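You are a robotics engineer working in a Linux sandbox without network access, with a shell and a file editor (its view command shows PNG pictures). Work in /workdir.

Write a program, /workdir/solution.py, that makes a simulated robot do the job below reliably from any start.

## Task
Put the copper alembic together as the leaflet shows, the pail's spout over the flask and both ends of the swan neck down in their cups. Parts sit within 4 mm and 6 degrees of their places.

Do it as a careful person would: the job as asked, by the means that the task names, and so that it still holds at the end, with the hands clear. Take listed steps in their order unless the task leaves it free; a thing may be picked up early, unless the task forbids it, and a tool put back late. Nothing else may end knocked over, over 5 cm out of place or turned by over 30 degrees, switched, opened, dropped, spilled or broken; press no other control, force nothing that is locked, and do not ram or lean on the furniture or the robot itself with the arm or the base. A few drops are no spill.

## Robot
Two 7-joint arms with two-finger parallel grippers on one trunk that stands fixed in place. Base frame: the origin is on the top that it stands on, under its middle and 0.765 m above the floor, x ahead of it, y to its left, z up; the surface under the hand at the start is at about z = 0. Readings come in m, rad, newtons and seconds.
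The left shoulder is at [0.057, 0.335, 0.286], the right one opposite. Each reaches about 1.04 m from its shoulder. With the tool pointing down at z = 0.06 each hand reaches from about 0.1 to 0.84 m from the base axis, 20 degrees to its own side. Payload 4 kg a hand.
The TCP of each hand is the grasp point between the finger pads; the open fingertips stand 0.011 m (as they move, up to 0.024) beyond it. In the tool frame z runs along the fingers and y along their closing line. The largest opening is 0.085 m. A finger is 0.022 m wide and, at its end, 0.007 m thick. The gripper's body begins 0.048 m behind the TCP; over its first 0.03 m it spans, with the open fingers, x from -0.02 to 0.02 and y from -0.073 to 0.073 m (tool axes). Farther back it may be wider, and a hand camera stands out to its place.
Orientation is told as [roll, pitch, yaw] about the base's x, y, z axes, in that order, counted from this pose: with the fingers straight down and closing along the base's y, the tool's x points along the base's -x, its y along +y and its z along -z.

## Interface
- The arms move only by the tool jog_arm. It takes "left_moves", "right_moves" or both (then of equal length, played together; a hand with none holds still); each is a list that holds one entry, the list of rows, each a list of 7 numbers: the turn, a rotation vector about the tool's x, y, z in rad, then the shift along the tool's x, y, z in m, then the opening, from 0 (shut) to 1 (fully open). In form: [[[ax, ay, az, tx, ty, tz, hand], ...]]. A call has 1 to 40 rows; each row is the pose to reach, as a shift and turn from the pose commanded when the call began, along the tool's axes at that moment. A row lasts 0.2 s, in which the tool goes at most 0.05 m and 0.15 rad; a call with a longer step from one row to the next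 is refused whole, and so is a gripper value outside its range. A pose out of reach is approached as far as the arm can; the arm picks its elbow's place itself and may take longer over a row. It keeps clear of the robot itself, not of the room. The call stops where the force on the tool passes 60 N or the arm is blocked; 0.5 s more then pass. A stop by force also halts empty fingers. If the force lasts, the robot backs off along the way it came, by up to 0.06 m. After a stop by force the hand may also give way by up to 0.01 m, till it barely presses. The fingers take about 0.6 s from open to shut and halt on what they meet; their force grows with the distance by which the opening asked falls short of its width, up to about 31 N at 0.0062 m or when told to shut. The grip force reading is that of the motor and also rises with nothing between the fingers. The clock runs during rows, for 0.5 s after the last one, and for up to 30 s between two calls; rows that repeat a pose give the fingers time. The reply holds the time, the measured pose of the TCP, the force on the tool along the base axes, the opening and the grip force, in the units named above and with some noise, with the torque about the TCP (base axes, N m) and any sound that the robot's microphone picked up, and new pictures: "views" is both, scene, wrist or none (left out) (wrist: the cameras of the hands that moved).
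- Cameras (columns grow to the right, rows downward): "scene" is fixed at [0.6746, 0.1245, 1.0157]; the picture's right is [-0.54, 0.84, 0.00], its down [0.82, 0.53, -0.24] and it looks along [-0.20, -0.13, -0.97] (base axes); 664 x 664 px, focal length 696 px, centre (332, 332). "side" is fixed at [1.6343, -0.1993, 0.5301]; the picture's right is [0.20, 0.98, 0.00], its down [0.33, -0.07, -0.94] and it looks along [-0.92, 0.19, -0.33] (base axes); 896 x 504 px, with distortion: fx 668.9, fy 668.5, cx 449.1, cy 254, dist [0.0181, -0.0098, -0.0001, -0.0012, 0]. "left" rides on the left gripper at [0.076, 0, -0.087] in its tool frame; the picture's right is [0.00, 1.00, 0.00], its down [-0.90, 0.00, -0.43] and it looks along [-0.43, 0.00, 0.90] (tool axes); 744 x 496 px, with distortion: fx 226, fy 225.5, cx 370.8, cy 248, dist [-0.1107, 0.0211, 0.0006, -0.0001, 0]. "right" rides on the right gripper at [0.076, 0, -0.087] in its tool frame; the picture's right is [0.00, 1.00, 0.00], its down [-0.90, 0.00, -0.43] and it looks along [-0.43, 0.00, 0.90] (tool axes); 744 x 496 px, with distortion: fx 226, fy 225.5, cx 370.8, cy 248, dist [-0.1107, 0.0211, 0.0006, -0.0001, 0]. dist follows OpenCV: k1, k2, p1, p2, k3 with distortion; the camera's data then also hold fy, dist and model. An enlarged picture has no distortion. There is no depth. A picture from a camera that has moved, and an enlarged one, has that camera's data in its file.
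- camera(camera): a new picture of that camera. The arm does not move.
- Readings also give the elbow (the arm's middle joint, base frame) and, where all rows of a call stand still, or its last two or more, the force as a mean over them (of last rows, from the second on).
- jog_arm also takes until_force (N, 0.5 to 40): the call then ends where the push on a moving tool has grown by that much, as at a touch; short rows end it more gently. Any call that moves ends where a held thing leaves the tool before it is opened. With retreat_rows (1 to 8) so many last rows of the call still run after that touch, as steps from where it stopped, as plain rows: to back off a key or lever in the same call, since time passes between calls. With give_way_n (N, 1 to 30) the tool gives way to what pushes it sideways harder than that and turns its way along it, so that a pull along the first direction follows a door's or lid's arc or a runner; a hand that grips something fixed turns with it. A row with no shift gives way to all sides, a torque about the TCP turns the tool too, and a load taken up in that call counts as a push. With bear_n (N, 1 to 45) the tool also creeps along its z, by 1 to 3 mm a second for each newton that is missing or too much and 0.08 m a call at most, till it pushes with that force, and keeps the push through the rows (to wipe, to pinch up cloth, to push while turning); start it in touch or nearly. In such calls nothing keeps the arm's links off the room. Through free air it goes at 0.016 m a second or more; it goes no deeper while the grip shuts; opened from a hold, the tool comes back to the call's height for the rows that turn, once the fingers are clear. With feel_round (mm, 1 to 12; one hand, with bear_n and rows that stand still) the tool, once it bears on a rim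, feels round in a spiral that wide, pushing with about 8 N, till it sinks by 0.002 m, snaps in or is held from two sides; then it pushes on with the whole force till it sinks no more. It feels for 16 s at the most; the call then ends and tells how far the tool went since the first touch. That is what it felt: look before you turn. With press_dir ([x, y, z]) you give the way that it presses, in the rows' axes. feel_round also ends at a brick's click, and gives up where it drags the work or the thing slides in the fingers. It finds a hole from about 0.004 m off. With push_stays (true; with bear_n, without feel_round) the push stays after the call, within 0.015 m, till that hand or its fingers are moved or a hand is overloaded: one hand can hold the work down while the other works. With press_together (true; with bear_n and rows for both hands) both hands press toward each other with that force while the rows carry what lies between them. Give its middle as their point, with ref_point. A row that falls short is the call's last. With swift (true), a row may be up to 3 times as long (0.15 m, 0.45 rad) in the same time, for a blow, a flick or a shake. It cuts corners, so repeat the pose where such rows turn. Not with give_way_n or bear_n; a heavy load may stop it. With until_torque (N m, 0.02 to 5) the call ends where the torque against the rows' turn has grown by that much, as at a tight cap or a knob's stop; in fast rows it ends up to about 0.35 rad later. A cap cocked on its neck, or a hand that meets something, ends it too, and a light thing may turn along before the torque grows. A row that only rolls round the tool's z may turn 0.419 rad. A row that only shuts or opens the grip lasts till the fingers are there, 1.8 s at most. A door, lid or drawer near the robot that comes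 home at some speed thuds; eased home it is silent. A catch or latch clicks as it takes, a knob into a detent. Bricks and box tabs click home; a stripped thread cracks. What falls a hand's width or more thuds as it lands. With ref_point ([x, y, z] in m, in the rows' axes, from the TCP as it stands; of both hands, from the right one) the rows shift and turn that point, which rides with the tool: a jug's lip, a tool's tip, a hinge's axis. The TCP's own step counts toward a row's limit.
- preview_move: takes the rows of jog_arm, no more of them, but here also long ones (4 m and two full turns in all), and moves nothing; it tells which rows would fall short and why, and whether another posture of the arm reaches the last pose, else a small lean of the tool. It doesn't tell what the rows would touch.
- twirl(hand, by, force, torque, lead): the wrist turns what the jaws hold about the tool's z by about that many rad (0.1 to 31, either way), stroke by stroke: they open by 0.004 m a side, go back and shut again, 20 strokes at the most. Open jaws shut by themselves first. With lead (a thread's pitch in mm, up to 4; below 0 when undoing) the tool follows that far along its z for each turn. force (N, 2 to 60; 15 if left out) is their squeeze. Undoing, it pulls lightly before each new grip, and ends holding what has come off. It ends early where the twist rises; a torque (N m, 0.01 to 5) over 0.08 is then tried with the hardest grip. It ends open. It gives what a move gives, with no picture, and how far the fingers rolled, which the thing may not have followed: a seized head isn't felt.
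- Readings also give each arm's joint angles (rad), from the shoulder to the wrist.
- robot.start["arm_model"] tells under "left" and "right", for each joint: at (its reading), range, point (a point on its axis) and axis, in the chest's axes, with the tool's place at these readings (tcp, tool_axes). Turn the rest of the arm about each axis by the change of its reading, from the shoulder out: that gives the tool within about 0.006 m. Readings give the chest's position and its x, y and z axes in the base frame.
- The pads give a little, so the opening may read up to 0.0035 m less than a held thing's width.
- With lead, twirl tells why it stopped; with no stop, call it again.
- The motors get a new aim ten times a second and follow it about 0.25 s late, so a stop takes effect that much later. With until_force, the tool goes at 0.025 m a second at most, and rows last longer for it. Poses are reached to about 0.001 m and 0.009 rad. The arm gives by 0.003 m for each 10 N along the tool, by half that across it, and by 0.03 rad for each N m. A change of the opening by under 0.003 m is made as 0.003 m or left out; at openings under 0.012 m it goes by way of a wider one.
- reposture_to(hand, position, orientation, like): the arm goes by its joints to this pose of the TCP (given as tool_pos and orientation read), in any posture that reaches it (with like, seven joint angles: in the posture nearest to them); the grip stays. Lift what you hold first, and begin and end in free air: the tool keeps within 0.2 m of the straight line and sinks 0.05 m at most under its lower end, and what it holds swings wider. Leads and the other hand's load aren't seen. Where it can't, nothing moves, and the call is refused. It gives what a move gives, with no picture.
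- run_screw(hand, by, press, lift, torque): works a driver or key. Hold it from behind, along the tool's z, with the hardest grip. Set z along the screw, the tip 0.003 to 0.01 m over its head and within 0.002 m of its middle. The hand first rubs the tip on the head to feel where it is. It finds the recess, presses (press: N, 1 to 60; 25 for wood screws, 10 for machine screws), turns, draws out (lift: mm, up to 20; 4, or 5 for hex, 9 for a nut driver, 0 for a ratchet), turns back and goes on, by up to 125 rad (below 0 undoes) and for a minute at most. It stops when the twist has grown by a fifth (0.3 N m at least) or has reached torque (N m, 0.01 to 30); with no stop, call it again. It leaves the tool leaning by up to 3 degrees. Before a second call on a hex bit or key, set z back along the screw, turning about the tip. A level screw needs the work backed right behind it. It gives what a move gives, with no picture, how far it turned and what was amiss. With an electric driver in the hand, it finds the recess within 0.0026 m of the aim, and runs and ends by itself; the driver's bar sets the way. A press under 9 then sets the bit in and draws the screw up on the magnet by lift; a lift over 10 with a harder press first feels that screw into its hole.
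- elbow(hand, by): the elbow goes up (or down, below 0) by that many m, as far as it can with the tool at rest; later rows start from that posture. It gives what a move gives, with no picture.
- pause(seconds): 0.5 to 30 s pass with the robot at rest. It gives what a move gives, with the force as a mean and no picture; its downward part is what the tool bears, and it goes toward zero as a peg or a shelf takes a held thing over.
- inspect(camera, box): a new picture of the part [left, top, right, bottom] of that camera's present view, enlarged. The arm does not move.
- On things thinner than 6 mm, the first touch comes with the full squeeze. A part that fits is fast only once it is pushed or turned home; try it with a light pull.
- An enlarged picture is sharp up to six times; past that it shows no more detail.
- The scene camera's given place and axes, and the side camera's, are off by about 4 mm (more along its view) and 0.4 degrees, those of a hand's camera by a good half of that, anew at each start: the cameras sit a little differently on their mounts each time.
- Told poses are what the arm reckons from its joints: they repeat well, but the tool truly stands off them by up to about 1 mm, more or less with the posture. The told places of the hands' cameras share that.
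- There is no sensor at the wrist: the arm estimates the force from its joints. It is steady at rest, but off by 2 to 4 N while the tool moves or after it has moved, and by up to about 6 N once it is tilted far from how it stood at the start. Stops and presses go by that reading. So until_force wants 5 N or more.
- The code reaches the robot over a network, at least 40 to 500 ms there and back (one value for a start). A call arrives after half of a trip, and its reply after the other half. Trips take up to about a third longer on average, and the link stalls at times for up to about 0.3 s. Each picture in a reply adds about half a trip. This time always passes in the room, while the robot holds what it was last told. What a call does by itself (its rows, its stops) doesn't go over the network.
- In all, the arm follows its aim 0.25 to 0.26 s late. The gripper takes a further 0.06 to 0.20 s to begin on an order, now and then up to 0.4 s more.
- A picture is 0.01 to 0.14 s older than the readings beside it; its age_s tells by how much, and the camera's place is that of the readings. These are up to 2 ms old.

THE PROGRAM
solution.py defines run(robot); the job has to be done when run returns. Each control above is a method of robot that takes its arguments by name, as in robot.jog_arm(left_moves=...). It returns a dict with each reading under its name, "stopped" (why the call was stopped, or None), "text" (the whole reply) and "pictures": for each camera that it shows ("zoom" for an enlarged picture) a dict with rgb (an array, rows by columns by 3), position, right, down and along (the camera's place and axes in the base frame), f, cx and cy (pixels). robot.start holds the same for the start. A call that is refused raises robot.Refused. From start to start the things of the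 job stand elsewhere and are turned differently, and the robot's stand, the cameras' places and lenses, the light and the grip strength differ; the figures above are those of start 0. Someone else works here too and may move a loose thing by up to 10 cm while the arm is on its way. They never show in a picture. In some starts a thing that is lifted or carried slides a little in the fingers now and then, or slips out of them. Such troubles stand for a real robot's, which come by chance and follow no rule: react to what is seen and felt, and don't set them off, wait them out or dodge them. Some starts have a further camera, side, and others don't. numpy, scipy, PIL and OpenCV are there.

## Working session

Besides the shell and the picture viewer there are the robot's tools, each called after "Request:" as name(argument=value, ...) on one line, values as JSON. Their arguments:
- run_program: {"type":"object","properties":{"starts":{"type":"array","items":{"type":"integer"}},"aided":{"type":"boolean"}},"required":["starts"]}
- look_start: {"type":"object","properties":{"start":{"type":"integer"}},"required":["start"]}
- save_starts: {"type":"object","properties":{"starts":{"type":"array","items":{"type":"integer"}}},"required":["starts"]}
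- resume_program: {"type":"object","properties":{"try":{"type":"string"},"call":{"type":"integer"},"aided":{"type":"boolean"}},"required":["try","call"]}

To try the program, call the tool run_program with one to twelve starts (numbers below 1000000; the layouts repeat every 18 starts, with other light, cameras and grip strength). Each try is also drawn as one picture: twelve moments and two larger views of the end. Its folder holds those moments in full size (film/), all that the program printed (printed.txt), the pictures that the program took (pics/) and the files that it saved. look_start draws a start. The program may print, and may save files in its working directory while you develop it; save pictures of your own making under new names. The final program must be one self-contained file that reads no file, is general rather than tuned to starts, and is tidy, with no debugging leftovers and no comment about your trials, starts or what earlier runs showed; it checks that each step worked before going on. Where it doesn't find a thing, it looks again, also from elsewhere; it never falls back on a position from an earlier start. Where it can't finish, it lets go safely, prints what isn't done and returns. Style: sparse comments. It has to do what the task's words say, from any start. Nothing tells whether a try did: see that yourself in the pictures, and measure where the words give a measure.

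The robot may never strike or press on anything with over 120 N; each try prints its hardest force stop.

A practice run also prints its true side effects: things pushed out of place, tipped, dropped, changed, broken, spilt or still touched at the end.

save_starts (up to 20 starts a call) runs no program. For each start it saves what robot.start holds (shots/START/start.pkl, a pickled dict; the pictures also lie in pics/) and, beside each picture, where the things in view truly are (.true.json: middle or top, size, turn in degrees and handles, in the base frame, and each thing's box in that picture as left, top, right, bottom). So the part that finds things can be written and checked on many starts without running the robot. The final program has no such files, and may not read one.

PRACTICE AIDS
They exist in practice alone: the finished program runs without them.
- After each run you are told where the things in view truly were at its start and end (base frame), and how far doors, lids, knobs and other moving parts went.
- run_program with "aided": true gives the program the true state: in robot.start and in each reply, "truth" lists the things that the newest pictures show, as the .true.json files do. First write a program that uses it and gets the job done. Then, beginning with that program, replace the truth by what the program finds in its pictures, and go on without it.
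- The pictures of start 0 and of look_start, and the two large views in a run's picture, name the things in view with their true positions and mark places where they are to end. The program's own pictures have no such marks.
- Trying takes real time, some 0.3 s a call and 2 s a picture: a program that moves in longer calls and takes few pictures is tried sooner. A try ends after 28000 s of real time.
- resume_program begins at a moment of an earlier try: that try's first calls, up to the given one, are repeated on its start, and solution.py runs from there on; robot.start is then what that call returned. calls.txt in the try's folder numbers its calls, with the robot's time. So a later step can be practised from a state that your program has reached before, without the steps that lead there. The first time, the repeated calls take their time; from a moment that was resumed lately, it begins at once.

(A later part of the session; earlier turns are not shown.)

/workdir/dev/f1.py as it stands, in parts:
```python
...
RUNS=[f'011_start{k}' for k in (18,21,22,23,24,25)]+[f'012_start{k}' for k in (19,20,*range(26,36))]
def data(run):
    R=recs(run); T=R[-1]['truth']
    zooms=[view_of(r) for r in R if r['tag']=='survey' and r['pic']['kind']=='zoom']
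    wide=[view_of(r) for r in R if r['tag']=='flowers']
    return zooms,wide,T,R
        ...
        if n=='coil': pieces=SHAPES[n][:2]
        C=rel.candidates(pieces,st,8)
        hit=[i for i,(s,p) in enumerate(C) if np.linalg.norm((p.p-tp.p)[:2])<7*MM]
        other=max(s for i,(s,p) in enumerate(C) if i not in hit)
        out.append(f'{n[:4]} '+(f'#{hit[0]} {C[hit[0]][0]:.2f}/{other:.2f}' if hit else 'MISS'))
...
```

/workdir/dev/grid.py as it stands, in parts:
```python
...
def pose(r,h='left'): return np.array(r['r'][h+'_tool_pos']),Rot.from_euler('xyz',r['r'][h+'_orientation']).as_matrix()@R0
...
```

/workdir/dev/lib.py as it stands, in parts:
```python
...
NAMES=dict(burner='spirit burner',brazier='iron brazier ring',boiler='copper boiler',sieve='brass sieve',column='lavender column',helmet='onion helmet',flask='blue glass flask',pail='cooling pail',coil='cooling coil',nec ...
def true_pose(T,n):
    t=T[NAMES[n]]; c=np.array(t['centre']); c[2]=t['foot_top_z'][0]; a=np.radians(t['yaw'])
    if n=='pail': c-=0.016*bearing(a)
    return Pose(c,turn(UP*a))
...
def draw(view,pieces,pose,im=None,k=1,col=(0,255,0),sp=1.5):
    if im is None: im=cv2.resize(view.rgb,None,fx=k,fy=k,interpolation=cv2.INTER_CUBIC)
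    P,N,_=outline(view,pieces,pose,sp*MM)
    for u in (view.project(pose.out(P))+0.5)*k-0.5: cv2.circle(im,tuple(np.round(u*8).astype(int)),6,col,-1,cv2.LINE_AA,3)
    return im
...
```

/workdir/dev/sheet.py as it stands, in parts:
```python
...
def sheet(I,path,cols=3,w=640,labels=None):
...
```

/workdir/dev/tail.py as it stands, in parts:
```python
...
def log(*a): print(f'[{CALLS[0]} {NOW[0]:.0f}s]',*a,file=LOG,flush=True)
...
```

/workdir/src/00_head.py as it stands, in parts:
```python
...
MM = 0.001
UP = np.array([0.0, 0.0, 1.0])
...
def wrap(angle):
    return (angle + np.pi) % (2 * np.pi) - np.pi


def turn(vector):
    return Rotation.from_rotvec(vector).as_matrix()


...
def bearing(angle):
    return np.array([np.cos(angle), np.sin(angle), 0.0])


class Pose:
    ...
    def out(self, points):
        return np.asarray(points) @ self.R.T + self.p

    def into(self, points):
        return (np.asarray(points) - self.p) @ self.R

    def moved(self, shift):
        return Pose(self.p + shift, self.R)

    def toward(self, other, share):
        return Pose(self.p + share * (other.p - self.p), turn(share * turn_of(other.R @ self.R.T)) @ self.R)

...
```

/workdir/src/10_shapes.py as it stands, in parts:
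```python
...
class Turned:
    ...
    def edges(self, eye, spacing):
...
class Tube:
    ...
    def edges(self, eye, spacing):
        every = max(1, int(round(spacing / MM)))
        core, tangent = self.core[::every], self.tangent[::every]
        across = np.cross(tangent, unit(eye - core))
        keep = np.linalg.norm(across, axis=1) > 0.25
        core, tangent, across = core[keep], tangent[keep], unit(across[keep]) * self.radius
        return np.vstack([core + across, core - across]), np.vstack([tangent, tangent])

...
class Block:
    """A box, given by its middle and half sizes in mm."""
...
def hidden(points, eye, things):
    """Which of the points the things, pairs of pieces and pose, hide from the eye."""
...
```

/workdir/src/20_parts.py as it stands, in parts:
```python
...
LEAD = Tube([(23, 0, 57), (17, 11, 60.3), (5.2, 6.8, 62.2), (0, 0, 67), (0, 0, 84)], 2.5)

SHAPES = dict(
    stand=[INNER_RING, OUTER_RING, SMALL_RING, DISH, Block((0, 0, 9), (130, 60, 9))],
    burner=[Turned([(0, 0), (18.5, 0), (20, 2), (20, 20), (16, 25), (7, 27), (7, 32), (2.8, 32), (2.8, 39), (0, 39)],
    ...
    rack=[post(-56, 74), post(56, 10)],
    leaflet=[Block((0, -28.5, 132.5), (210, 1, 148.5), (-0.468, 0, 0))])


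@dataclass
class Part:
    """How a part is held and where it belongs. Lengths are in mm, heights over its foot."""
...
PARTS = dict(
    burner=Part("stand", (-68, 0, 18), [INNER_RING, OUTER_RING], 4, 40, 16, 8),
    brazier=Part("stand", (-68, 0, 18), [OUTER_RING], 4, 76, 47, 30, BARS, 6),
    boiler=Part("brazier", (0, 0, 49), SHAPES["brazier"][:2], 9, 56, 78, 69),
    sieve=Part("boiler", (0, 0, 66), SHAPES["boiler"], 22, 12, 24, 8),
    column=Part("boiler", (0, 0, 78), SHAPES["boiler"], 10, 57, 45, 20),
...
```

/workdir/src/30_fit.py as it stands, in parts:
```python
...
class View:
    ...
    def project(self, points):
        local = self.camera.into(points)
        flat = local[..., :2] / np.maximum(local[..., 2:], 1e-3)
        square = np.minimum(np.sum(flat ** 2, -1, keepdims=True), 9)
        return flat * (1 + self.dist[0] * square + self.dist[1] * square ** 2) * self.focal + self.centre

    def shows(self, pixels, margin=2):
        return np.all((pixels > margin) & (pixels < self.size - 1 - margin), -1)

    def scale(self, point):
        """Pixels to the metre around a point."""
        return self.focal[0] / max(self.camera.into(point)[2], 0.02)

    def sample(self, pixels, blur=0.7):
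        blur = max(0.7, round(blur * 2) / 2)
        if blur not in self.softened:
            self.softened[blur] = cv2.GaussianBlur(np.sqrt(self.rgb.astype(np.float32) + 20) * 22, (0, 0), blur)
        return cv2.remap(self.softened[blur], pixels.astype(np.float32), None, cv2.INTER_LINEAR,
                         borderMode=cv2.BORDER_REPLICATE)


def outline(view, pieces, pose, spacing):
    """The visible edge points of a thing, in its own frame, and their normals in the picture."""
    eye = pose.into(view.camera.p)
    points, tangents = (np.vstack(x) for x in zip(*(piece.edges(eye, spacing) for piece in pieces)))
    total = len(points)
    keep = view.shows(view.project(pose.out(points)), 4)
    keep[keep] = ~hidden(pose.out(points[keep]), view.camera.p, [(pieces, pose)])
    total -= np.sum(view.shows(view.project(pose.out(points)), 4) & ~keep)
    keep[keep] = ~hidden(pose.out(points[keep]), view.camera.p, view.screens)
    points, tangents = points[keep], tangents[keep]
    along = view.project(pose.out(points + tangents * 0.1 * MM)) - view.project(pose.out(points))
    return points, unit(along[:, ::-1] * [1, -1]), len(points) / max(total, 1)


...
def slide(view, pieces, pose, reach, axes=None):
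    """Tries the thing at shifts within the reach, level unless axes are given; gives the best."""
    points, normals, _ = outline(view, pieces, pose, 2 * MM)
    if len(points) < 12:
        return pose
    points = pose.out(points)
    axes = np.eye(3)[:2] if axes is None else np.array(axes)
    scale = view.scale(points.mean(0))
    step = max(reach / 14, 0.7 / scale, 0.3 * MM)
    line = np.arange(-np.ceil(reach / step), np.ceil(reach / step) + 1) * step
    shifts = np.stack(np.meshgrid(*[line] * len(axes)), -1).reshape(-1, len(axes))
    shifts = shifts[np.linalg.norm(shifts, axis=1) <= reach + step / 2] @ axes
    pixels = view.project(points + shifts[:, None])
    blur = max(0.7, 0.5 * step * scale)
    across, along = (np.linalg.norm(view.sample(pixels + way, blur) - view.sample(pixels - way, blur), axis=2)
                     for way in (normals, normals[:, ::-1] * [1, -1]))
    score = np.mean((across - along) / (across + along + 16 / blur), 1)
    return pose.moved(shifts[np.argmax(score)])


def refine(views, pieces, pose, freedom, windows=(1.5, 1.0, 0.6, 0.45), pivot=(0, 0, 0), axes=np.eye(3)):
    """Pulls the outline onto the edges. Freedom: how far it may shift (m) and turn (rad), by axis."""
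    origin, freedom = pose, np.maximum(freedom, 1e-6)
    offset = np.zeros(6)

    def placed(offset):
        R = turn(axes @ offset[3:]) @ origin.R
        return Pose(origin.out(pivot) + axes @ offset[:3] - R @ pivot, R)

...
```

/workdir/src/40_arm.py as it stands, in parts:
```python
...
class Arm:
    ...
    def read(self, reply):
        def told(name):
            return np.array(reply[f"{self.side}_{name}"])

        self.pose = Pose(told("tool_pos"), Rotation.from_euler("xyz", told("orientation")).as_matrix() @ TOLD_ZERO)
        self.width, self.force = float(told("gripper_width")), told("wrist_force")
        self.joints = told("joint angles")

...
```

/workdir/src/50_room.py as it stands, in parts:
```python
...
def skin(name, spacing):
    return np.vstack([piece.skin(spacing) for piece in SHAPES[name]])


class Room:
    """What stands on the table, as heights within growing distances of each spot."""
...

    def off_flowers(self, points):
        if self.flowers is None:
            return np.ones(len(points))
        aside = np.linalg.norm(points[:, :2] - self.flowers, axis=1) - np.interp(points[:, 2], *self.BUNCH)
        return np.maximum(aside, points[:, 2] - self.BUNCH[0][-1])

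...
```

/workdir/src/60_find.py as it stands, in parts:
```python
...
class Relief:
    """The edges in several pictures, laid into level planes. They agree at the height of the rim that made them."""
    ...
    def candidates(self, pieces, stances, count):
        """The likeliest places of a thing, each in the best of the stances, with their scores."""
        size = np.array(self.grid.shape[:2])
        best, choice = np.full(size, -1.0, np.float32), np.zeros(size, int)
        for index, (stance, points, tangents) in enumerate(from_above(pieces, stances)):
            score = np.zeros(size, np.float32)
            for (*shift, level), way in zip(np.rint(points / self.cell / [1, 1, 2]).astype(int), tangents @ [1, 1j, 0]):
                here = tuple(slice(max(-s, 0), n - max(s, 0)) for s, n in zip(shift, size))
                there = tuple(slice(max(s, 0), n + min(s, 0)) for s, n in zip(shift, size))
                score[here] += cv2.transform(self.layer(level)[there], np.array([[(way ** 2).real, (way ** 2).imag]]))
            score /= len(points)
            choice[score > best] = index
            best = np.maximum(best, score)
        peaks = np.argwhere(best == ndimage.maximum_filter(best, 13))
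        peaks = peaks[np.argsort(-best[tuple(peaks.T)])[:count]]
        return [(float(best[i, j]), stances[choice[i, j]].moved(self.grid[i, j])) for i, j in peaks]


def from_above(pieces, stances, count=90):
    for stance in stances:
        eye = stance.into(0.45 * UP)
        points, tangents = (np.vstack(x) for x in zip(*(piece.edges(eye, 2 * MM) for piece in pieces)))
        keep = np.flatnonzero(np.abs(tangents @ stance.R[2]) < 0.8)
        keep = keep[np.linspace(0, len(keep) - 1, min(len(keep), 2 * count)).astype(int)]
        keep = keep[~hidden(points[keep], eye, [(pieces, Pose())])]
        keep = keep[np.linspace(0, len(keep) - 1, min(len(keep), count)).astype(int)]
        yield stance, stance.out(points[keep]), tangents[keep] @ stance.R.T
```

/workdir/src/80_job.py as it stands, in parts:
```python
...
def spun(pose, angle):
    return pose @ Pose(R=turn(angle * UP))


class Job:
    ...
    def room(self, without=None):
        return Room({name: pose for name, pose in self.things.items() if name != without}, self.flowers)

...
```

```bash
cd /workdir; python - <<'E'
p='src/60_find.py'; s=open(p).read()
a=s.index('def from_above'); s=s[:a]+'''def rims(pieces, R, count=120):
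    """Level edges of a thing that show from above and around it, with their tangents."""
    found = []
    for angle in np.radians([45, 135, 225, 315]):
        eye = (0.18 * bearing(angle) + 0.42 * UP) @ R
        points, tangents = (np.vstack(x) for x in zip(*(piece.edges(eye, 3 * MM) for piece in pieces)))
        keep = np.abs(tangents @ R[2]) < 0.7
        keep[keep] = ~hidden(points[keep], eye, [(pieces, Pose())])
        found.append(np.stack([points, tangents])[:, keep] @ R.T)
    found = np.hstack(found)
    return found[:, np.random.default_rng(0).permutation(found.shape[1])[:count]]
'''
s=s.replace('''        for index, (stance, points, tangents) in enumerate(from_above(pieces, stances)):
            score = np.zeros(size, np.float32)
            for (*shift, level), way in zip(np.rint(points / self.cell / [1, 1, 2]).astype(int), tangents @ [1, 1j, 0]):''','''        edges = rims(pieces, stances[0].R)
        for index, stance in enumerate(stances):
            points, tangents = edges @ stances[0].R @ stance.R.T
            cells = np.rint((points + stance.p) / self.cell / [1, 1, 2]).astype(int)
            score = np.zeros(size, np.float32)
            for (*shift, level), way in zip(cells, tangents @ [1, 1j, 0]):''')
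open(p,'w').write(s)
p='dev/f1.py'; s=open(p).read()
s=s.replace("rel.candidates(pieces,st,8)","rel.candidates(pieces,st,30)")
s=s.replace("other=max(s for i,(s,p) in enumerate(C) if i not in hit)","""TP=[true_pose(T,m).p for m in PARTS if m!='neck']+[true_pose(T,'stand').out([x,0,0]) for x in (-0.068,0.044,0.102)]
        if n!='stand': C=[c for i,c in enumerate(C) if i in hit or min(np.linalg.norm((c[1].p-q)[:2]) for q in TP)>0.035]
        hit=[i for i,(s,p) in enumerate(C) if np.linalg.norm((p.p-tp.p)[:2])<7*MM]
        other=max([s for i,(s,p) in enumerate(C) if i not in hit]+[0])""")
open(p,'w').write(s)
E
python dev/f1.py 0 9 > /tmp/a & python dev/f1.py 9 18 > /tmp/b; wait; cat /tmp/a /tmp/b
```

```text
18 burn #0 0.40/0.24 | braz #0 0.54/0.17 | boil #0 0.52/0.19 | siev #0 0.44/0.20 | colu #0 0.56/0.27 | helm #0 0.44/0.17 | flas #1 0.32/0.33 | pail #0 0.57/0.25 | coil #0 0.29/0.21 | neck #0 0.34/0.30 | stan #0 0.67/0.40 10s
21 burn #0 0.37/0.19 | braz #0 0.51/0.17 | boil #0 0.51/0.18 | siev #0 0.51/0.21 | colu #0 0.57/0.27 | helm #0 0.44/0.15 | flas #0 0.35/0.19 | pail #0 0.62/0.26 | coil #0 0.29/0.24 | neck #0 0.33/0.28 | stan #0 0.68/0.40 10s
22 burn #0 0.25/0.20 | braz #0 0.44/0.18 | boil #0 0.48/0.19 | siev #0 0.46/0.24 | colu #0 0.59/0.28 | helm #0 0.45/0.17 | flas #0 0.37/0.19 | pail #0 0.64/0.26 | coil #0 0.42/0.26 | neck #0 0.36/0.26 | stan #0 0.71/0.37 10s
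23 burn #0 0.37/0.19 | braz #0 0.44/0.16 | boil #0 0.43/0.21 | siev #0 0.43/0.21 | colu #0 0.56/0.28 | helm #0 0.44/0.18 | flas #0 0.34/0.20 | pail #0 0.56/0.23 | coil #0 0.31/0.22 | neck #0 0.35/0.28 | stan #0 0.69/0.33 11s
24 burn #0 0.41/0.20 | braz #0 0.48/0.17 | boil #0 0.46/0.17 | siev #0 0.51/0.22 | colu #0 0.65/0.25 | helm #0 0.45/0.19 | flas #0 0.37/0.20 | pail #0 0.60/0.25 | coil #0 0.37/0.17 | neck #0 0.32/0.31 | stan #0 0.71/0.35 10s
25 burn #0 0.37/0.24 | braz #0 0.47/0.16 | boil #0 0.54/0.20 | siev #0 0.46/0.21 | colu #0 0.59/0.29 | helm #0 0.44/0.15 | flas #0 0.27/0.20 | pail #0 0.61/0.28 | coil #0 0.37/0.23 | neck #0 0.32/0.28 | stan #0 0.67/0.38 11s
19 burn #0 0.34/0.19 | braz #0 0.48/0.16 | boil #0 0.47/0.21 | siev #0 0.48/0.19 | colu #0 0.55/0.29 | helm #0 0.46/0.16 | flas #0 0.38/0.20 | pail #0 0.59/0.26 | coil #0 0.26/0.20 | neck #0 0.34/0.30 | stan #0 0.71/0.38 11s
20 burn #0 0.44/0.22 | braz #0 0.54/0.18 | boil #0 0.52/0.20 | siev #0 0.51/0.23 | colu #0 0.59/0.28 | helm #0 0.48/0.17 | flas #0 0.35/0.23 | pail #0 0.54/0.29 | coil #0 0.37/0.22 | neck #0 0.33/0.30 | stan #0 0.66/0.40 10s
26 burn #0 0.46/0.20 | braz #0 0.44/0.19 | boil #0 0.42/0.20 | siev #0 0.57/0.21 | colu #0 0.55/0.28 | helm #0 0.42/0.18 | flas #0 0.41/0.20 | pail #0 0.57/0.26 | coil #0 0.34/0.22 | neck #0 0.37/0.27 | stan #0 0.70/0.35 10s
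27 burn #0 0.36/0.20 | braz #0 0.43/0.18 | boil #0 0.47/0.18 | siev #0 0.53/0.26 | colu #0 0.60/0.26 | helm #0 0.38/0.16 | flas #0 0.41/0.19 | pail #0 0.55/0.23 | coil #0 0.30/0.20 | neck #0 0.32/0.30 | stan #0 0.66/0.35 10s
28 burn #0 0.38/0.22 | braz #0 0.46/0.17 | boil #0 0.44/0.17 | siev #0 0.49/0.22 | colu #0 0.58/0.31 | helm #0 0.44/0.18 | flas #0 0.37/0.20 | pail #0 0.59/0.31 | coil #0 0.42/0.24 | neck #0 0.39/0.27 | stan #0 0.69/0.33 10s
29 burn #0 0.32/0.19 | braz #0 0.45/0.16 | boil #0 0.54/0.16 | siev #0 0.47/0.20 | colu #0 0.64/0.25 | helm #0 0.50/0.16 | flas #0 0.22/0.20 | pail #0 0.60/0.37 | coil #0 0.43/0.21 | neck #0 0.38/0.26 | stan #0 0.67/0.35 10s
30 burn #0 0.37/0.18 | braz #0 0.50/0.18 | boil #0 0.60/0.17 | siev #0 0.59/0.19 | colu #0 0.62/0.26 | helm #0 0.52/0.16 | flas #0 0.42/0.22 | pail #0 0.59/0.22 | coil #0 0.27/0.19 | neck #0 0.38/0.29 | stan #0 0.67/0.39 11s
31 burn #0 0.31/0.24 | braz #0 0.49/0.17 | boil #0 0.55/0.17 | siev #0 0.41/0.23 | colu #0 0.64/0.30 | helm #0 0.48/0.18 | flas #0 0.31/0.20 | pail #0 0.59/0.22 | coil #1 0.25/0.25 | neck #0 0.39/0.28 | stan #0 0.68/0.39 11s
32 burn #0 0.40/0.18 | braz #0 0.52/0.17 | boil #0 0.44/0.18 | siev #0 0.42/0.20 | colu #0 0.54/0.26 | helm #0 0.41/0.17 | flas #0 0.27/0.22 | pail #0 0.61/0.23 | coil #0 0.30/0.18 | neck #0 0.31/0.29 | stan #0 0.68/0.34 11s
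33 burn #0 0.41/0.20 | braz #0 0.54/0.17 | boil #0 0.48/0.19 | siev #0 0.56/0.21 | colu #0 0.55/0.26 | helm #0 0.46/0.17 | flas #0 0.34/0.19 | pail #0 0.54/0.25 | coil #0 0.35/0.19 | neck #0 0.33/0.29 | stan #0 0.71/0.41 10s
34 burn #0 0.33/0.20 | braz #0 0.41/0.19 | boil #0 0.47/0.20 | siev #0 0.42/0.20 | colu #0 0.56/0.28 | helm #0 0.41/0.22 | flas #0 0.42/0.19 | pail #0 0.59/0.27 | coil #0 0.39/0.23 | neck #0 0.37/0.29 | stan #0 0.70/0.32 10s
35 burn #0 0.38/0.20 | braz #0 0.50/0.20 | boil #0 0.54/0.19 | siev #0 0.47/0.23 | colu #0 0.54/0.28 | helm #0 0.44/0.18 | flas #0 0.32/0.20 | pail #0 0.56/0.29 | coil #0 0.34/0.21 | neck #0 0.34/0.29 | stan #0 0.67/0.42 10s
```

```bash
cd /workdir; cat > dev/f2.py <<'E'
from f1 import *
def tray(w,h): return [Block((s*(120-w/2),0,h/2),(w/2,150,h/2)) for s in(1,-1)]+[Block((0,s*(150-w/2),h/2),(120,w/2,h/2)) for s in(1,-1)]
zooms,wide,T,R=data('012_start20')
P=[Pose((0.740,-0.142,0),turn(UP*np.radians(133))),Pose((0.345,0.247,0),turn(UP*np.radians(134)))]
felt=[(Block((0,0,4),(115,145,4)),)]
for w in (4,5,6,7,8,9):
  print(w,[ (h,[round(refine(zooms,tray(w,h),p,[.003,.003,0,0,0,.02]).match,2) for p in P]) for h in (10,12,13,14,16)])
v=zooms[4]; f=refine(zooms,tray(6,13),P[0],[.003,.003,0,0,0,.02]); print(f.pose.p)
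im=draw(v,tray(6,13),f.pose,k=3,sp=6)
u=v.project(f.pose.out([0.12,0.15,0]))*3; u2=v.project(f.pose.out([0.12,-0.15,0]))*3
sheet([cv2.getRectSubPix(im,(400,300),tuple(x)) for x in (u,u2)],'/workdir/view/a.png',cols=2,w=600)
E
cd dev; python f2.py
```

```text
4 [(10, [0.6, 0.64]), (12, [0.68, 0.7]), (13, [0.65, 0.66]), (14, [0.57, 0.62]), (16, [0.55, 0.5])]
5 [(10, [0.52, 0.57]), (12, [0.64, 0.64]), (13, [0.57, 0.56]), (14, [0.43, 0.5]), (16, [0.5, 0.5])]
6 [(10, [0.48, 0.59]), (12, [0.53, 0.64]), (13, [0.42, 0.54]), (14, [0.45, 0.55]), (16, [0.49, 0.52])]
7 [(10, [0.47, 0.6]), (12, [0.51, 0.59]), (13, [0.45, 0.5]), (14, [0.4, 0.4]), (16, [0.4, 0.46])]
8 [(10, [0.49, 0.57]), (12, [0.56, 0.59]), (13, [0.51, 0.54]), (14, [0.44, 0.47]), (16, [0.43, 0.42])]
9 [(10, [0.49, 0.57]), (12, [0.55, 0.6]), (13, [0.5, 0.54]), (14, [0.39, 0.49]), (16, [0.34, 0.46])]
[ 0.74 -0.14 -0.  ]
```

View /workdir/view/a.png

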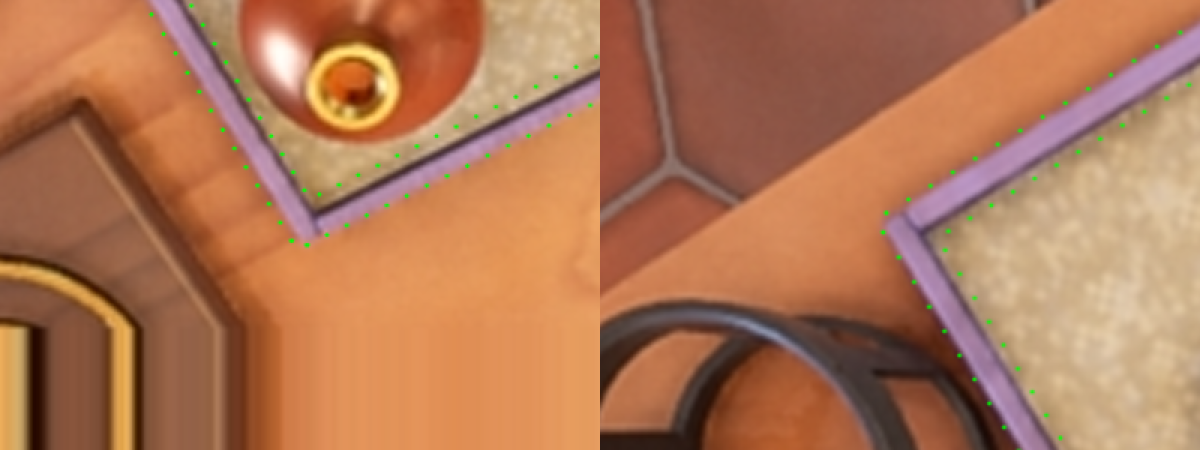

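```bash
cd /workdir; python - <<'E'
p='src/20_parts.py'; s=open(p).read()
s=s.replace('''
SHAPES = dict(''','''TRAY = [Block((side * 117, 0, 6.3), (2.4, 149.4, 6.3)) for side in (1, -1)] + [
    Block((0, side * 147, 6.3), (119.4, 2.4, 6.3)) for side in (1, -1)] + [Block((0, 0, 4), (116, 146, 4))]

SHAPES = dict(''')
s=s.replace("    leaflet=[","    tray=TRAY,\n    second_tray=TRAY,\n    leaflet=[")
open(p,'w').write(s)
p='src/30_fit.py'; s=open(p).read()
a=s.index("    pixels = view.project(points + shifts[:, None])"); b=s.index("def refine")
s=s[:a]+'''    score = agreement(view, view.project(points + shifts[:, None]), normals, max(0.7, 0.5 * step * scale))
    return pose.moved(shifts[np.argmax(score.mean(1))])


def swivel(views, marks, pieces, pose, angles):
    """Turns a standing thing by that one of the angles at which its marks lie best on the edges."""
    def merit(pose):
        total = 0.0
        for view in views:
            points, normals, _ = outline(view, marks, pose, 2 * MM, pieces)
            if len(points):
                blur = max(0.7, 0.8 * MM * view.scale(pose.p))
                total += np.sum(agreement(view, view.project(pose.out(points))[None], normals, blur) - 0.1)
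        return total

    return max((pose.spun(angle) for angle in angles), key=merit)


'''+s[b:]
s=s.replace('''@dataclass
class Fit:''','''def agreement(view, pixels, normals, blur):
    """From 1 where an edge runs along the outline to -1 where one crosses it."""
    across, along = (np.linalg.norm(view.sample(pixels + way, blur) - view.sample(pixels - way, blur), axis=2)
                     for way in (normals, normals[:, ::-1] * [1, -1]))
    return (across - along) / (across + along + 16 / blur)


@dataclass
class Fit:''')
s=s.replace("def outline(view, pieces, pose, spacing):","def outline(view, pieces, pose, spacing, whole=None):")
s=s.replace("view.camera.p, [(pieces, pose)])","view.camera.p, [(whole or pieces, pose)])")
open(p,'w').write(s)
p='src/00_head.py'; s=open(p).read()
s=s.replace('''    def toward(''','''    def spun(self, angle):
        return Pose(self.p, self.R @ turn(angle * UP))

    def toward(''')
open(p,'w').write(s)
E
cat > dev/f3.py <<'E'
from f1 import *
def flowers(views):
    grid=np.dstack(np.meshgrid(np.arange(0.2,1.1,0.01),np.arange(-0.8,0.8,0.01),[0.0],indexing='ij'))
    leaves=[]
    for view in views:
        r,g,b=np.moveaxis(cv2.GaussianBlur(view.rgb.astype(np.float32),(0,0),1),2,0)
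        leaves.append(cv2.GaussianBlur(((g>1.06*r+2)&(g>0.95*b)).astype(np.float32),(0,0),4))
    score=0
    for z in np.arange(0.2,0.32,0.02):
        score=score+np.prod([cv2.remap(l,v.project(grid+z*UP).astype(np.float32),None,1) for l,v in zip(leaves,views)],0)
    score=ndimage.gaussian_filter(score,3)
    w=np.maximum(score-0.5*score.max(),0)
    return np.tensordot(w,grid,2)[:2]/w.sum(),score.max()
for run in RUNS:
    zooms,wide,T,R=data(run); t=time.time()
    f,s=flowers(wide[1:]); out=[f'fl {(f-T["flower bunch"]["centre"][:2])*1e3} {s:.2f}']
    rel=Relief(zooms+wide[1:],(0.1,-0.45),(1.02,0.6),5*MM)
    for n,st,ends in (('leaflet',2,360),('stand',3,360),('tray',2,180)):
        C=rel.candidates(SHAPES[n],[Pose().spun(a) for a in np.radians(range(0,ends,st))],4)
        if n=='tray': out.append(' '.join(f'{s:.2f} {p.p[:2]} {np.degrees(p.yaw):.0f}' for s,p in C[:3])); continue
        if NAMES[n] not in T: out.append(n+' no truth'); continue
        tp=true_pose(T,n)
        out.append(f'{n[:4]} {C[0][0]:.2f}/{C[1][0]:.2f} {np.round((C[0][1].p-tp.p)[:2]*1e3)} {np.degrees(wrap(C[0][1].yaw-tp.yaw)):.0f}')
    print(run[-2:],' | '.join(out),'%.0fs'%(time.time()-t),flush=True)
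E
cd dev; python f3.py
```

```text
18 fl [-6.35 13.3 ] 3.19 | leaf 0.44/0.41 [ 1. -2.] 1 | stan 0.49/0.31 [-4. -1.] -2 | 0.59 [ 0.72 -0.14] 134 0.51 [0.35 0.25] 134 0.50 [0.58 0.1 ] 44 4s
21 fl [-6.2  13.56] 2.93 | leaf 0.44/0.39 [ 14. -15.] 0 | stan 0.47/0.32 [5. 0.] 0 | 0.56 [ 0.74 -0.14] 134 0.52 [0.35 0.25] 134 0.38 [0.57 0.09] 44 4s
22 fl [-4.37 16.08] 3.04 | leaf 0.45/0.42 [  8. -10.] 0 | stan 0.49/0.34 [ 4. -4.] -2 | 0.55 [ 0.8  -0.15] 132 0.48 [0.65 0.1 ] 46 0.46 [0.42 0.25] 136 4s
23 fl [-4.87 12.25] 2.79 | leaf 0.43/0.43 [152. 495.] 7 | stan 0.49/0.30 [ 4. -5.] 0 | 0.55 [ 0.8  -0.15] 132 0.54 [0.42 0.25] 134 0.39 [ 0.5  -0.04] 38 4s
24 fl [-4.65  9.97] 3.23 | leaf 0.40/0.39 [183. 223.] 170 | stan 0.47/0.30 [ 0. -5.] 0 | 0.55 [ 0.77 -0.17] 134 0.50 [0.38 0.21] 134 0.40 [0.62 0.06] 44 4s
25 fl [-5.19 16.46] 2.80 | leaf 0.42/0.39 [ 13. -32.] -1 | stan 0.48/0.30 [-1. -2.] -3 | 0.58 [ 0.77 -0.1 ] 134 0.49 [0.38 0.29] 134 0.39 [0.6  0.12] 44 4s
19 fl [-4.9   4.38] 2.54 | leaf 0.41/0.39 [173.  80.] 179 | stan 0.47/0.31 [ 0. -2.] -4 | 0.56 [ 0.76 -0.18] 134 0.49 [0.38 0.22] 132 0.45 [0.62 0.07] 46 4s
20 fl [-5.37  9.27] 2.30 | leaf 0.39/0.37 [119. 147.] -179 | stan 0.44/0.30 [ 0. -3.] 0 | 0.58 [ 0.74 -0.14] 132 0.43 [0.35 0.25] 132 0.34 [0.57 0.08] 40 4s
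26 fl [-3.71 14.45] 3.19 | leaf 0.46/0.42 [254. 439.] 9 | stan 0.50/0.30 [ 2. -4.] 1 | 0.52 [ 0.81 -0.14] 134 0.48 [0.41 0.25] 134 0.37 [0.64 0.08] 42 4s
27 fl [-5.29 11.65] 3.09 | leaf 0.39/0.39 [151. 117.] -179 | stan 0.46/0.32 [5. 0.] 3 | 0.53 [ 0.73 -0.15] 134 0.50 [0.35 0.25] 134 0.39 [0.59 0.1 ] 42 4s
28 fl [-4.77 15.87] 3.15 | leaf 0.42/0.41 [ 1. -6.] 0 | stan 0.50/0.31 [ 4. -5.] 0 | 0.52 [ 0.8  -0.13] 134 0.47 [0.41 0.25] 132 0.40 [0.64 0.1 ] 42 4s
29 fl [-9.13 31.3 ] 2.32 | leaf 0.48/0.40 [112. 154.] 179 | stan 0.47/0.27 [ 3. -2.] 0 | 0.55 [ 0.77 -0.03] 134 0.48 [0.38 0.36] 132 0.37 [0.6  0.19] 44 4s
30 fl [-8.33 30.19] 2.29 | leaf 0.40/0.40 [129. 153.] -179 | stan 0.50/0.29 [ 2. -3.] 2 | 0.63 [ 0.77 -0.04] 134 0.47 [0.38 0.36] 134 0.38 [0.44 0.05] 36 4s
31 fl [-7.5 30.2] 2.39 | leaf 0.46/0.43 [-3. -4.] 2 | stan 0.50/0.29 [ 4. -2.] 0 | 0.58 [ 0.76 -0.04] 134 0.46 [0.62 0.21] 44 0.46 [0.38 0.36] 134 3s
32 fl [-0.14  6.25] 3.47 | leaf 0.40/0.39 [245. 409.] 6 | stan 0.46/0.33 [ 3. -3.] -3 | 0.52 [ 0.76 -0.18] 132 0.46 [0.37 0.2 ] 136 0.38 [0.6  0.05] 48 3s
33 fl [-7.4   9.68] 3.16 | leaf 0.41/0.37 [ 20. -31.] 6 | stan 0.48/0.33 [ 3. -1.] 1 | 0.56 [ 0.76 -0.18] 134 0.47 [0.38 0.21] 134 0.45 [0.62 0.06] 44 3s
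34 fl [-5.43 13.97] 3.23 | leaf 0.46/0.42 [ 16. -20.] 1 | stan 0.46/0.31 [-4. -1.] -2 | 0.51 [ 0.8  -0.15] 132 0.48 [0.42 0.25] 132 0.42 [0.63 0.08] 44 4s
35 fl [-6.93 12.43] 3.11 | leaf 0.41/0.40 [-8.  5.] 1 | stan 0.47/0.32 [ 7. -4.] 0 | 0.56 [ 0.73 -0.15] 132 0.49 [0.58 0.1 ] 42 0.48 [0.34 0.24] 134 3s
```

```bash
cd /workdir; cat >> src/60_find.py <<'E'


def find_flowers(views):
    """Where the leaves in the pictures agree, or None."""
    grid = np.dstack(np.meshgrid(np.arange(0.2, 1.1, 0.01), np.arange(-0.8, 0.8, 0.01), [0.0], indexing="ij"))
    score = np.ones((6, *grid.shape[:2]))
    for view in views:
        red, green, blue = cv2.split(cv2.GaussianBlur(view.rgb.astype(np.float32), (0, 0), 1))
        leaves = cv2.GaussianBlur(np.float32((green > 1.06 * red + 2) & (green > 0.95 * blue)), (0, 0), 4)
        score *= [cv2.remap(leaves, np.float32(view.project(grid + z * UP)), None, cv2.INTER_LINEAR)
                  for z in np.linspace(0.2, 0.3, 6)]
    score = ndimage.gaussian_filter(score.mean(0), 3)
    weight = np.maximum(score - score.max() / 2, 0)
    return np.tensordot(weight, grid, 2)[:2] / weight.sum() if score.max() > 0.03 else None
E
python - <<'E'
p='src/50_room.py'; s=open(p).read()
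s=s.replace('''    def off_flowers(''','''    def taken(self, points):
        """The share of a thing's ground that others stand on."""
        return np.mean(self.heights[(*self.cells(points), 0)] > points[:, 2].min() + 7 * MM)

    def off_flowers(''')
open(p,'w').write(s)
E
cat > dev/f4.py <<'E'
from f1 import *
def floor(things,p):
    return 8*MM*any(np.all(np.abs(things[t].into(p)[:2])<[0.12,0.15]) for t in('tray','second_tray') if t in things)
def find(things,name,rel,tp):
    pieces=SHAPES[name]; room=Room(things,None); part=PARTS.get(name); fits=[]
    if name=='neck': st=[Pose(12*MM*UP).spun(a) for a in np.radians(range(0,360,3))]; pieces=pieces+SHAPES['rack']
    elif part: st=[Pose(),Pose(8*MM*UP)]
    else: st=[Pose().spun(a) for a in np.radians(range(0,360,2))]
    body=[p for p in pieces if name=='neck' or not(part and part.mark and p in part.mark and not(name=='coil' and p is not LEAD))]
    for score,pose in rel.candidates(body,st,40):
        if part and name!='neck': pose.p[2]=floor(things,pose.p)
        if room.taken(pose.out(skin(name,6*MM)))>0.15: continue
        views=[v for v in rel.views if v.shows(v.project(pose.out(skin(name,6*MM)[::7]))).mean()>0.3]
        free=[6*MM,6*MM,0,0,0,0.06*(len(st)>2)]
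        f=refine(views,body,pose,np.array(free)*(1 if part else 3),(3,2,1) if part else (12,8,5,3,1.5))
        if part and part.mark and name!='neck':
            p=swivel(views,part.mark[-1:] if name=='coil' else part.mark,pieces,f.pose,np.radians(np.arange(0,360/part.ways,5)))
            f=refine(views,pieces,p,[2*MM,2*MM,0,0,0,0.05],(1.5,1))
        fits.append((score,f))
        if len(fits)==3: break
    fits.sort(key=lambda x:-(x[0]+x[1].match))
    f=fits[0][1]; e=np.linalg.norm(f.pose.p-tp.p)*1e3 if tp else -1
    ya=np.degrees(wrap((f.pose.yaw-tp.yaw)*(part.ways if part else 1))/(part.ways if part else 1)) if tp and (not part or part.mark) else 0
    oth=[x for x in fits[1:] if np.linalg.norm(x[1].pose.p-f.pose.p)>0.01] or [(0,Fit(None))]
    return f.pose,f'{name[:3]} {fits[0][0]*100:.0f},{f.match*100:.0f}/{oth[0][0]*100:.0f},{oth[0][1].match*100:.0f}'+(f' E{e:.0f}' if e>2.5 else '')+(f' Y{ya:.0f}' if abs(ya)>3 else '')
if __name__=='__main__':
  for run in RUNS[int(sys.argv[1]):int(sys.argv[2])]:
    zooms,wide,T,R=data(run); t=time.time(); out=[]; things={}
    coarse=Relief(zooms+wide[1:],(0.1,-0.45),(1.02,0.6),5*MM); fine=Relief(zooms,(0.15,-0.42),(1.02,0.6),2*MM)
    for n in ('stand','tray','second_tray','leaflet','boiler','pail','column','helmet','brazier','sieve','burner','coil','flask','neck'):
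        things[n],s=find(things,n,fine if n in PARTS else coarse,true_pose(T,n) if NAMES.get(n) in T else None); out.append(s)
    print(run[-2:],'|'.join(out),'%.0fs'%(time.time()-t),flush=True)
E
cd dev; export OMP_NUM_THREADS=1 OPENBLAS_NUM_THREADS=1; python f4.py 0 9 > /tmp/a & python f4.py 9 18 > /tmp/b; wait; cat /tmp/a /tmp/b
```

```text
18 sta 49,51/30,46|tra 51,68/61,44|sec 61,44/55,43|lea 44,46/36,34|boi 52,49/44,26|pai 57,67/41,30|col 56,61/33,27|hel 44,53/20,35|bra 54,66/17,28|sie 44,50/36,30|bur 40,50/19,32|coi 29,47/14,31|fla 32,33/16,30 E3|nec 32,48/28,24 18s
21 sta 47,53/31,34|tra 54,68/58,57|sec 58,57/43,22|lea 44,53/32,65 E17|boi 51,49/41,31|pai 62,55/46,38|col 57,45/39,30|hel 44,48/23,33|bra 51,55/18,28|sie 51,64/25,43|bur 37,36/21,38|coi 29,46/25,24|fla 35,34/16,35|nec 33,59/27,38 18s
22 sta 50,57/34,41|tra 56,70/46,65|sec 46,65/52,33|lea 45,56/42,48 E17|boi 48,53/36,34|pai 64,70/43,34|col 59,39/34,33 E3|hel 45,51/34,28|bra 44,72/19,31|sie 46,61/31,39|bur 23,39/26,35 E680|coi 42,58/29,32|fla 18,37/25,26 E569|nec 36,65/24,32 18s
23 sta 47,57/31,37|tra 55,58/54,50|sec 54,50/33,42|lea 43,62/35,68|boi 43,42/38,35|pai 56,80/43,43|col 56,49/37,35|hel 44,54/34,29|bra 44,54/17,39 Y13|sie 43,49/43,30|bur 37,52/22,35|coi 31,51/27,33|fla 34,39/20,35|nec 35,50/28,35 18s
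24 sta 47,56/30,45|tra 51,75/55,65|sec 55,65/29,42|lea 36,65/38,53 E689 Y168|boi 46,51/41,31|pai 60,71/35,36|col 65,64/38,32|hel 45,45/29,32|bra 48,72/30,29|sie 51,70/43,35|bur 41,69/21,37|coi 37,34/26,34 E3|fla 37,40/19,24|nec 29,65/24,33 18s
25 sta 48,51/31,30 E3|tra 51,50/58,35|sec 58,35/43,30|lea 42,21/30,31 E33|boi 54,45/44,30|pai 61,50/48,40|col 59,49/41,31|hel 44,46/30,34 E3|bra 47,40/19,32|sie 46,51/37,37|bur 37,47/25,42|coi 37,32/29,29 Y-119|fla 27,27/17,29 E3|nec 33,47/25,29 E3 18s
19 sta 46,51/31,41|tra 56,74/50,66|sec 50,66/51,26|lea 39,47/41,25 E11|boi 47,57/40,28|pai 59,63/38,37|col 55,33/40,35 E3|hel 46,57/33,34|bra 48,39/20,32 E5 Y-5|sie 48,59/32,34|bur 34,73/22,41|coi 26,56/18,33|fla 38,38/15,44|nec 33,58/26,28 19s
20 sta 44,59/29,39|tra 60,64/44,77|sec 44,77/37,19|lea 30,61/30,60 E658 Y175|boi 52,56/36,32|pai 54,59/44,35|col 59,44/38,30 E3|hel 48,53/33,32|bra 54,65/16,34|sie 51,63/43,34|bur 44,56/28,31|coi 37,54/17,34|fla 35,36/23,19|nec 29,51/27,30 19s
26 sta 50,57/30,44|tra 55,67/49,64|sec 49,64/41,25|lea 35,70/39,33 E696 Y-171|boi 42,49/43,35|pai 57,80/42,35|col 55,54/35,36|hel 42,56/27,36|bra 44,35/22,35 E6 Y5|sie 57,62/28,46|bur 46,59/21,34|coi 34,50/25,34|fla 41,53/19,38|nec 35,60/25,33 19s
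27 sta 47,48/32,38|tra 53,65/50,65|sec 50,65/42,38|lea 36,39/33,40|boi 47,34/38,25|pai 55,63/38,32|col 60,48/31,33|hel 38,49/23,33|bra 43,44/18,37 Y-15|sie 53,57/36,28|bur 36,48/26,42|coi 30,40/23,38 E4 Y-4|fla 41,35/15,36|nec 32,48/27,45 18s
28 sta 50,54/31,40|tra 52,53/49,41|sec 49,41/45,30|lea 42,55/33,61 E5|boi 44,44/44,25|pai 59,58/46,36|col 58,52/38,33|hel 44,45/32,30|bra 46,30/17,26 E7 Y-6|sie 49,53/46,37|bur 38,52/27,35|coi 42,50/18,35|fla 37,31/19,35 E3|nec 36,53/24,27 18s
29 sta 46,63/28,45|tra 55,84/50,67|sec 50,67/41,33|lea 40,64/36,55 E11|boi 54,59/41,35|pai 60,74/52,36|col 64,68/40,32|hel 50,58/29,34|bra 45,76/17,38|sie 47,67/31,43|bur 32,50/23,35|coi 43,58/25,29|fla 22,51/18,36|nec 38,62/25,30 18s
30 sta 49,61/29,42|tra 63,71/48,70|sec 48,70/27,47|lea 40,59/39,52 E5|boi 60,47/41,32|pai 59,57/52,37 Y7|col 62,60/32,31|hel 52,52/23,27|bra 50,68/20,27|sie 59,63/42,34|bur 37,53/26,46|coi 27,44/24,31 Y45|fla 42,38/19,32|nec 39,54/26,31 19s
31 sta 50,65/30,27|tra 58,64/46,68|sec 46,68/51,27|lea 46,31/34,28 E5|boi 55,53/43,30|pai 59,77/53,36|col 64,69/40,31|hel 48,60/28,28|bra 49,70/21,33|sie 41,55/34,33|bur 31,64/21,35|coi 25,43/15,30|fla 31,47/20,28|nec 38,67/25,33 18s
32 sta 47,48/33,37 E3|tra 54,51/47,46|sec 47,46/42,27|lea 34,50/34,44 E654 Y-174|boi 44,45/46,27|pai 61,45/43,33|col 54,43/34,32|hel 41,40/22,37|bra 52,50/19,29|sie 42,49/36,33|bur 40,50/20,37|coi 30,41/16,31 E3 Y-3|fla 27,49/22,28 E3|nec 30,47/28,30 E3 18s
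33 sta 48,56/27,44|tra 48,75/57,59|sec 57,59/49,29|lea 32,39/33,36 E659 Y172|boi 48,47/40,26|pai 54,75/42,33|col 55,58/38,33|hel 46,54/30,34|bra 54,55/19,29|sie 56,61/42,39|bur 41,58/21,38|coi 35,51/22,37|fla 34,53/19,28|nec 33,48/24,32 19s
34 sta 47,51/31,37|tra 51,60/51,57|sec 51,57/31,39|lea 46,40/36,33 E26|boi 47,54/41,28|pai 59,69/43,33|col 56,35/37,32 E3|hel 41,37/32,32|bra 41,51/19,38 Y-15|sie 42,51/42,33|bur 33,33/23,42|coi 39,55/22,30 Y-8|fla 42,44/16,35|nec 34,65/26,33 19s
35 sta 47,50/32,37|tra 58,57/48,54|sec 48,54/52,27|lea 37,49/36,47 E193 Y180|boi 54,48/42,30|pai 56,55/40,24 Y-46|col 54,55/39,30|hel 44,40/31,28|bra 50,54/21,33|sie 47,48/25,35|bur 38,41/23,35|coi 34,35/26,29 E3 Y75|fla 32,48/19,26|nec 30,46/29,29 20s
```

```bash
cd /workdir/dev; cat > f5.py <<'E'
from f1 import *
import collections
A=collections.defaultdict(list)
def tint(views,pieces,pose):
    P=np.vstack([p.skin(4*MM) for p in pieces]); P=pose.out(P[np.random.default_rng(0).permutation(len(P))[:150]])
    C=[]
    for v in views:
        u=v.project(P); u=u[v.shows(u)].astype(int)
        if len(u)>75: C.append(v.rgb[u[:,1],u[:,0]])
    c=np.median(np.log(np.vstack(C)+20.0),0); return c[0]-c[1],c[2]-c[1],c[1]
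for run in RUNS:
    zooms,wide,T,R=data(run)
    for n in NAMES:
        if NAMES[n] in T: A[n].append(tint(zooms if n!='leaflet' else wide[1:],SHAPES[n],true_pose(T,n)))
    A['table'].append(tint(zooms,[Block((0,-100,0),(100,20,1))],true_pose(T,'stand')))
    A['felt'].append(tint(zooms,[Block((60,0,0),(60,100,1))],true_pose(T,'neck')@Pose((-0.03,-0.12,0))))
for n,v in A.items():
    v=np.array(v); print(n.ljust(8),'  '.join('%5.2f..%5.2f (%5.2f)'%(v[:,i].min(),v[:,i].max(),np.median(v[:,i])) for i in range(3)))
E
python f5.py
```

```text
burner    0.20.. 0.42 ( 0.30)  -0.65..-0.43 (-0.59)   4.66.. 5.15 ( 4.95)
brazier   0.04.. 0.25 ( 0.12)  -0.14.. 0.06 (-0.04)   4.26.. 4.65 ( 4.43)
boiler    0.51.. 0.63 ( 0.59)  -0.50..-0.37 (-0.44)   4.42.. 4.80 ( 4.62)
sieve     0.23.. 0.43 ( 0.32)  -0.70..-0.54 (-0.65)   4.69.. 5.25 ( 4.92)
column    0.42.. 0.72 ( 0.50)  -0.22.. 0.02 (-0.11)   3.97.. 4.74 ( 4.52)
helmet    0.44.. 0.59 ( 0.50)  -0.47..-0.29 (-0.36)   4.48.. 4.93 ( 4.72)
flask    -0.01.. 0.17 ( 0.08)   0.02.. 0.19 ( 0.11)   4.81.. 5.23 ( 5.03)
pail      0.33.. 0.81 ( 0.44)  -0.51..-0.26 (-0.36)   4.26.. 4.88 ( 4.67)
coil      0.40.. 0.57 ( 0.49)  -0.46..-0.29 (-0.37)   4.47.. 4.86 ( 4.74)
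neck      0.41.. 0.59 ( 0.50)  -0.43..-0.24 (-0.33)   4.55.. 4.96 ( 4.73)
stand     0.27.. 0.39 ( 0.33)  -0.29..-0.13 (-0.21)   4.38.. 4.78 ( 4.61)
leaflet   0.03.. 0.16 ( 0.11)  -0.15..-0.01 (-0.05)   5.03.. 5.44 ( 5.25)
table     0.28.. 0.42 ( 0.35)  -0.36..-0.21 (-0.27)   4.90.. 5.24 ( 5.02)
felt      0.01.. 0.15 ( 0.08)  -0.13.. 0.01 (-0.06)   5.06.. 5.47 ( 5.30)
```

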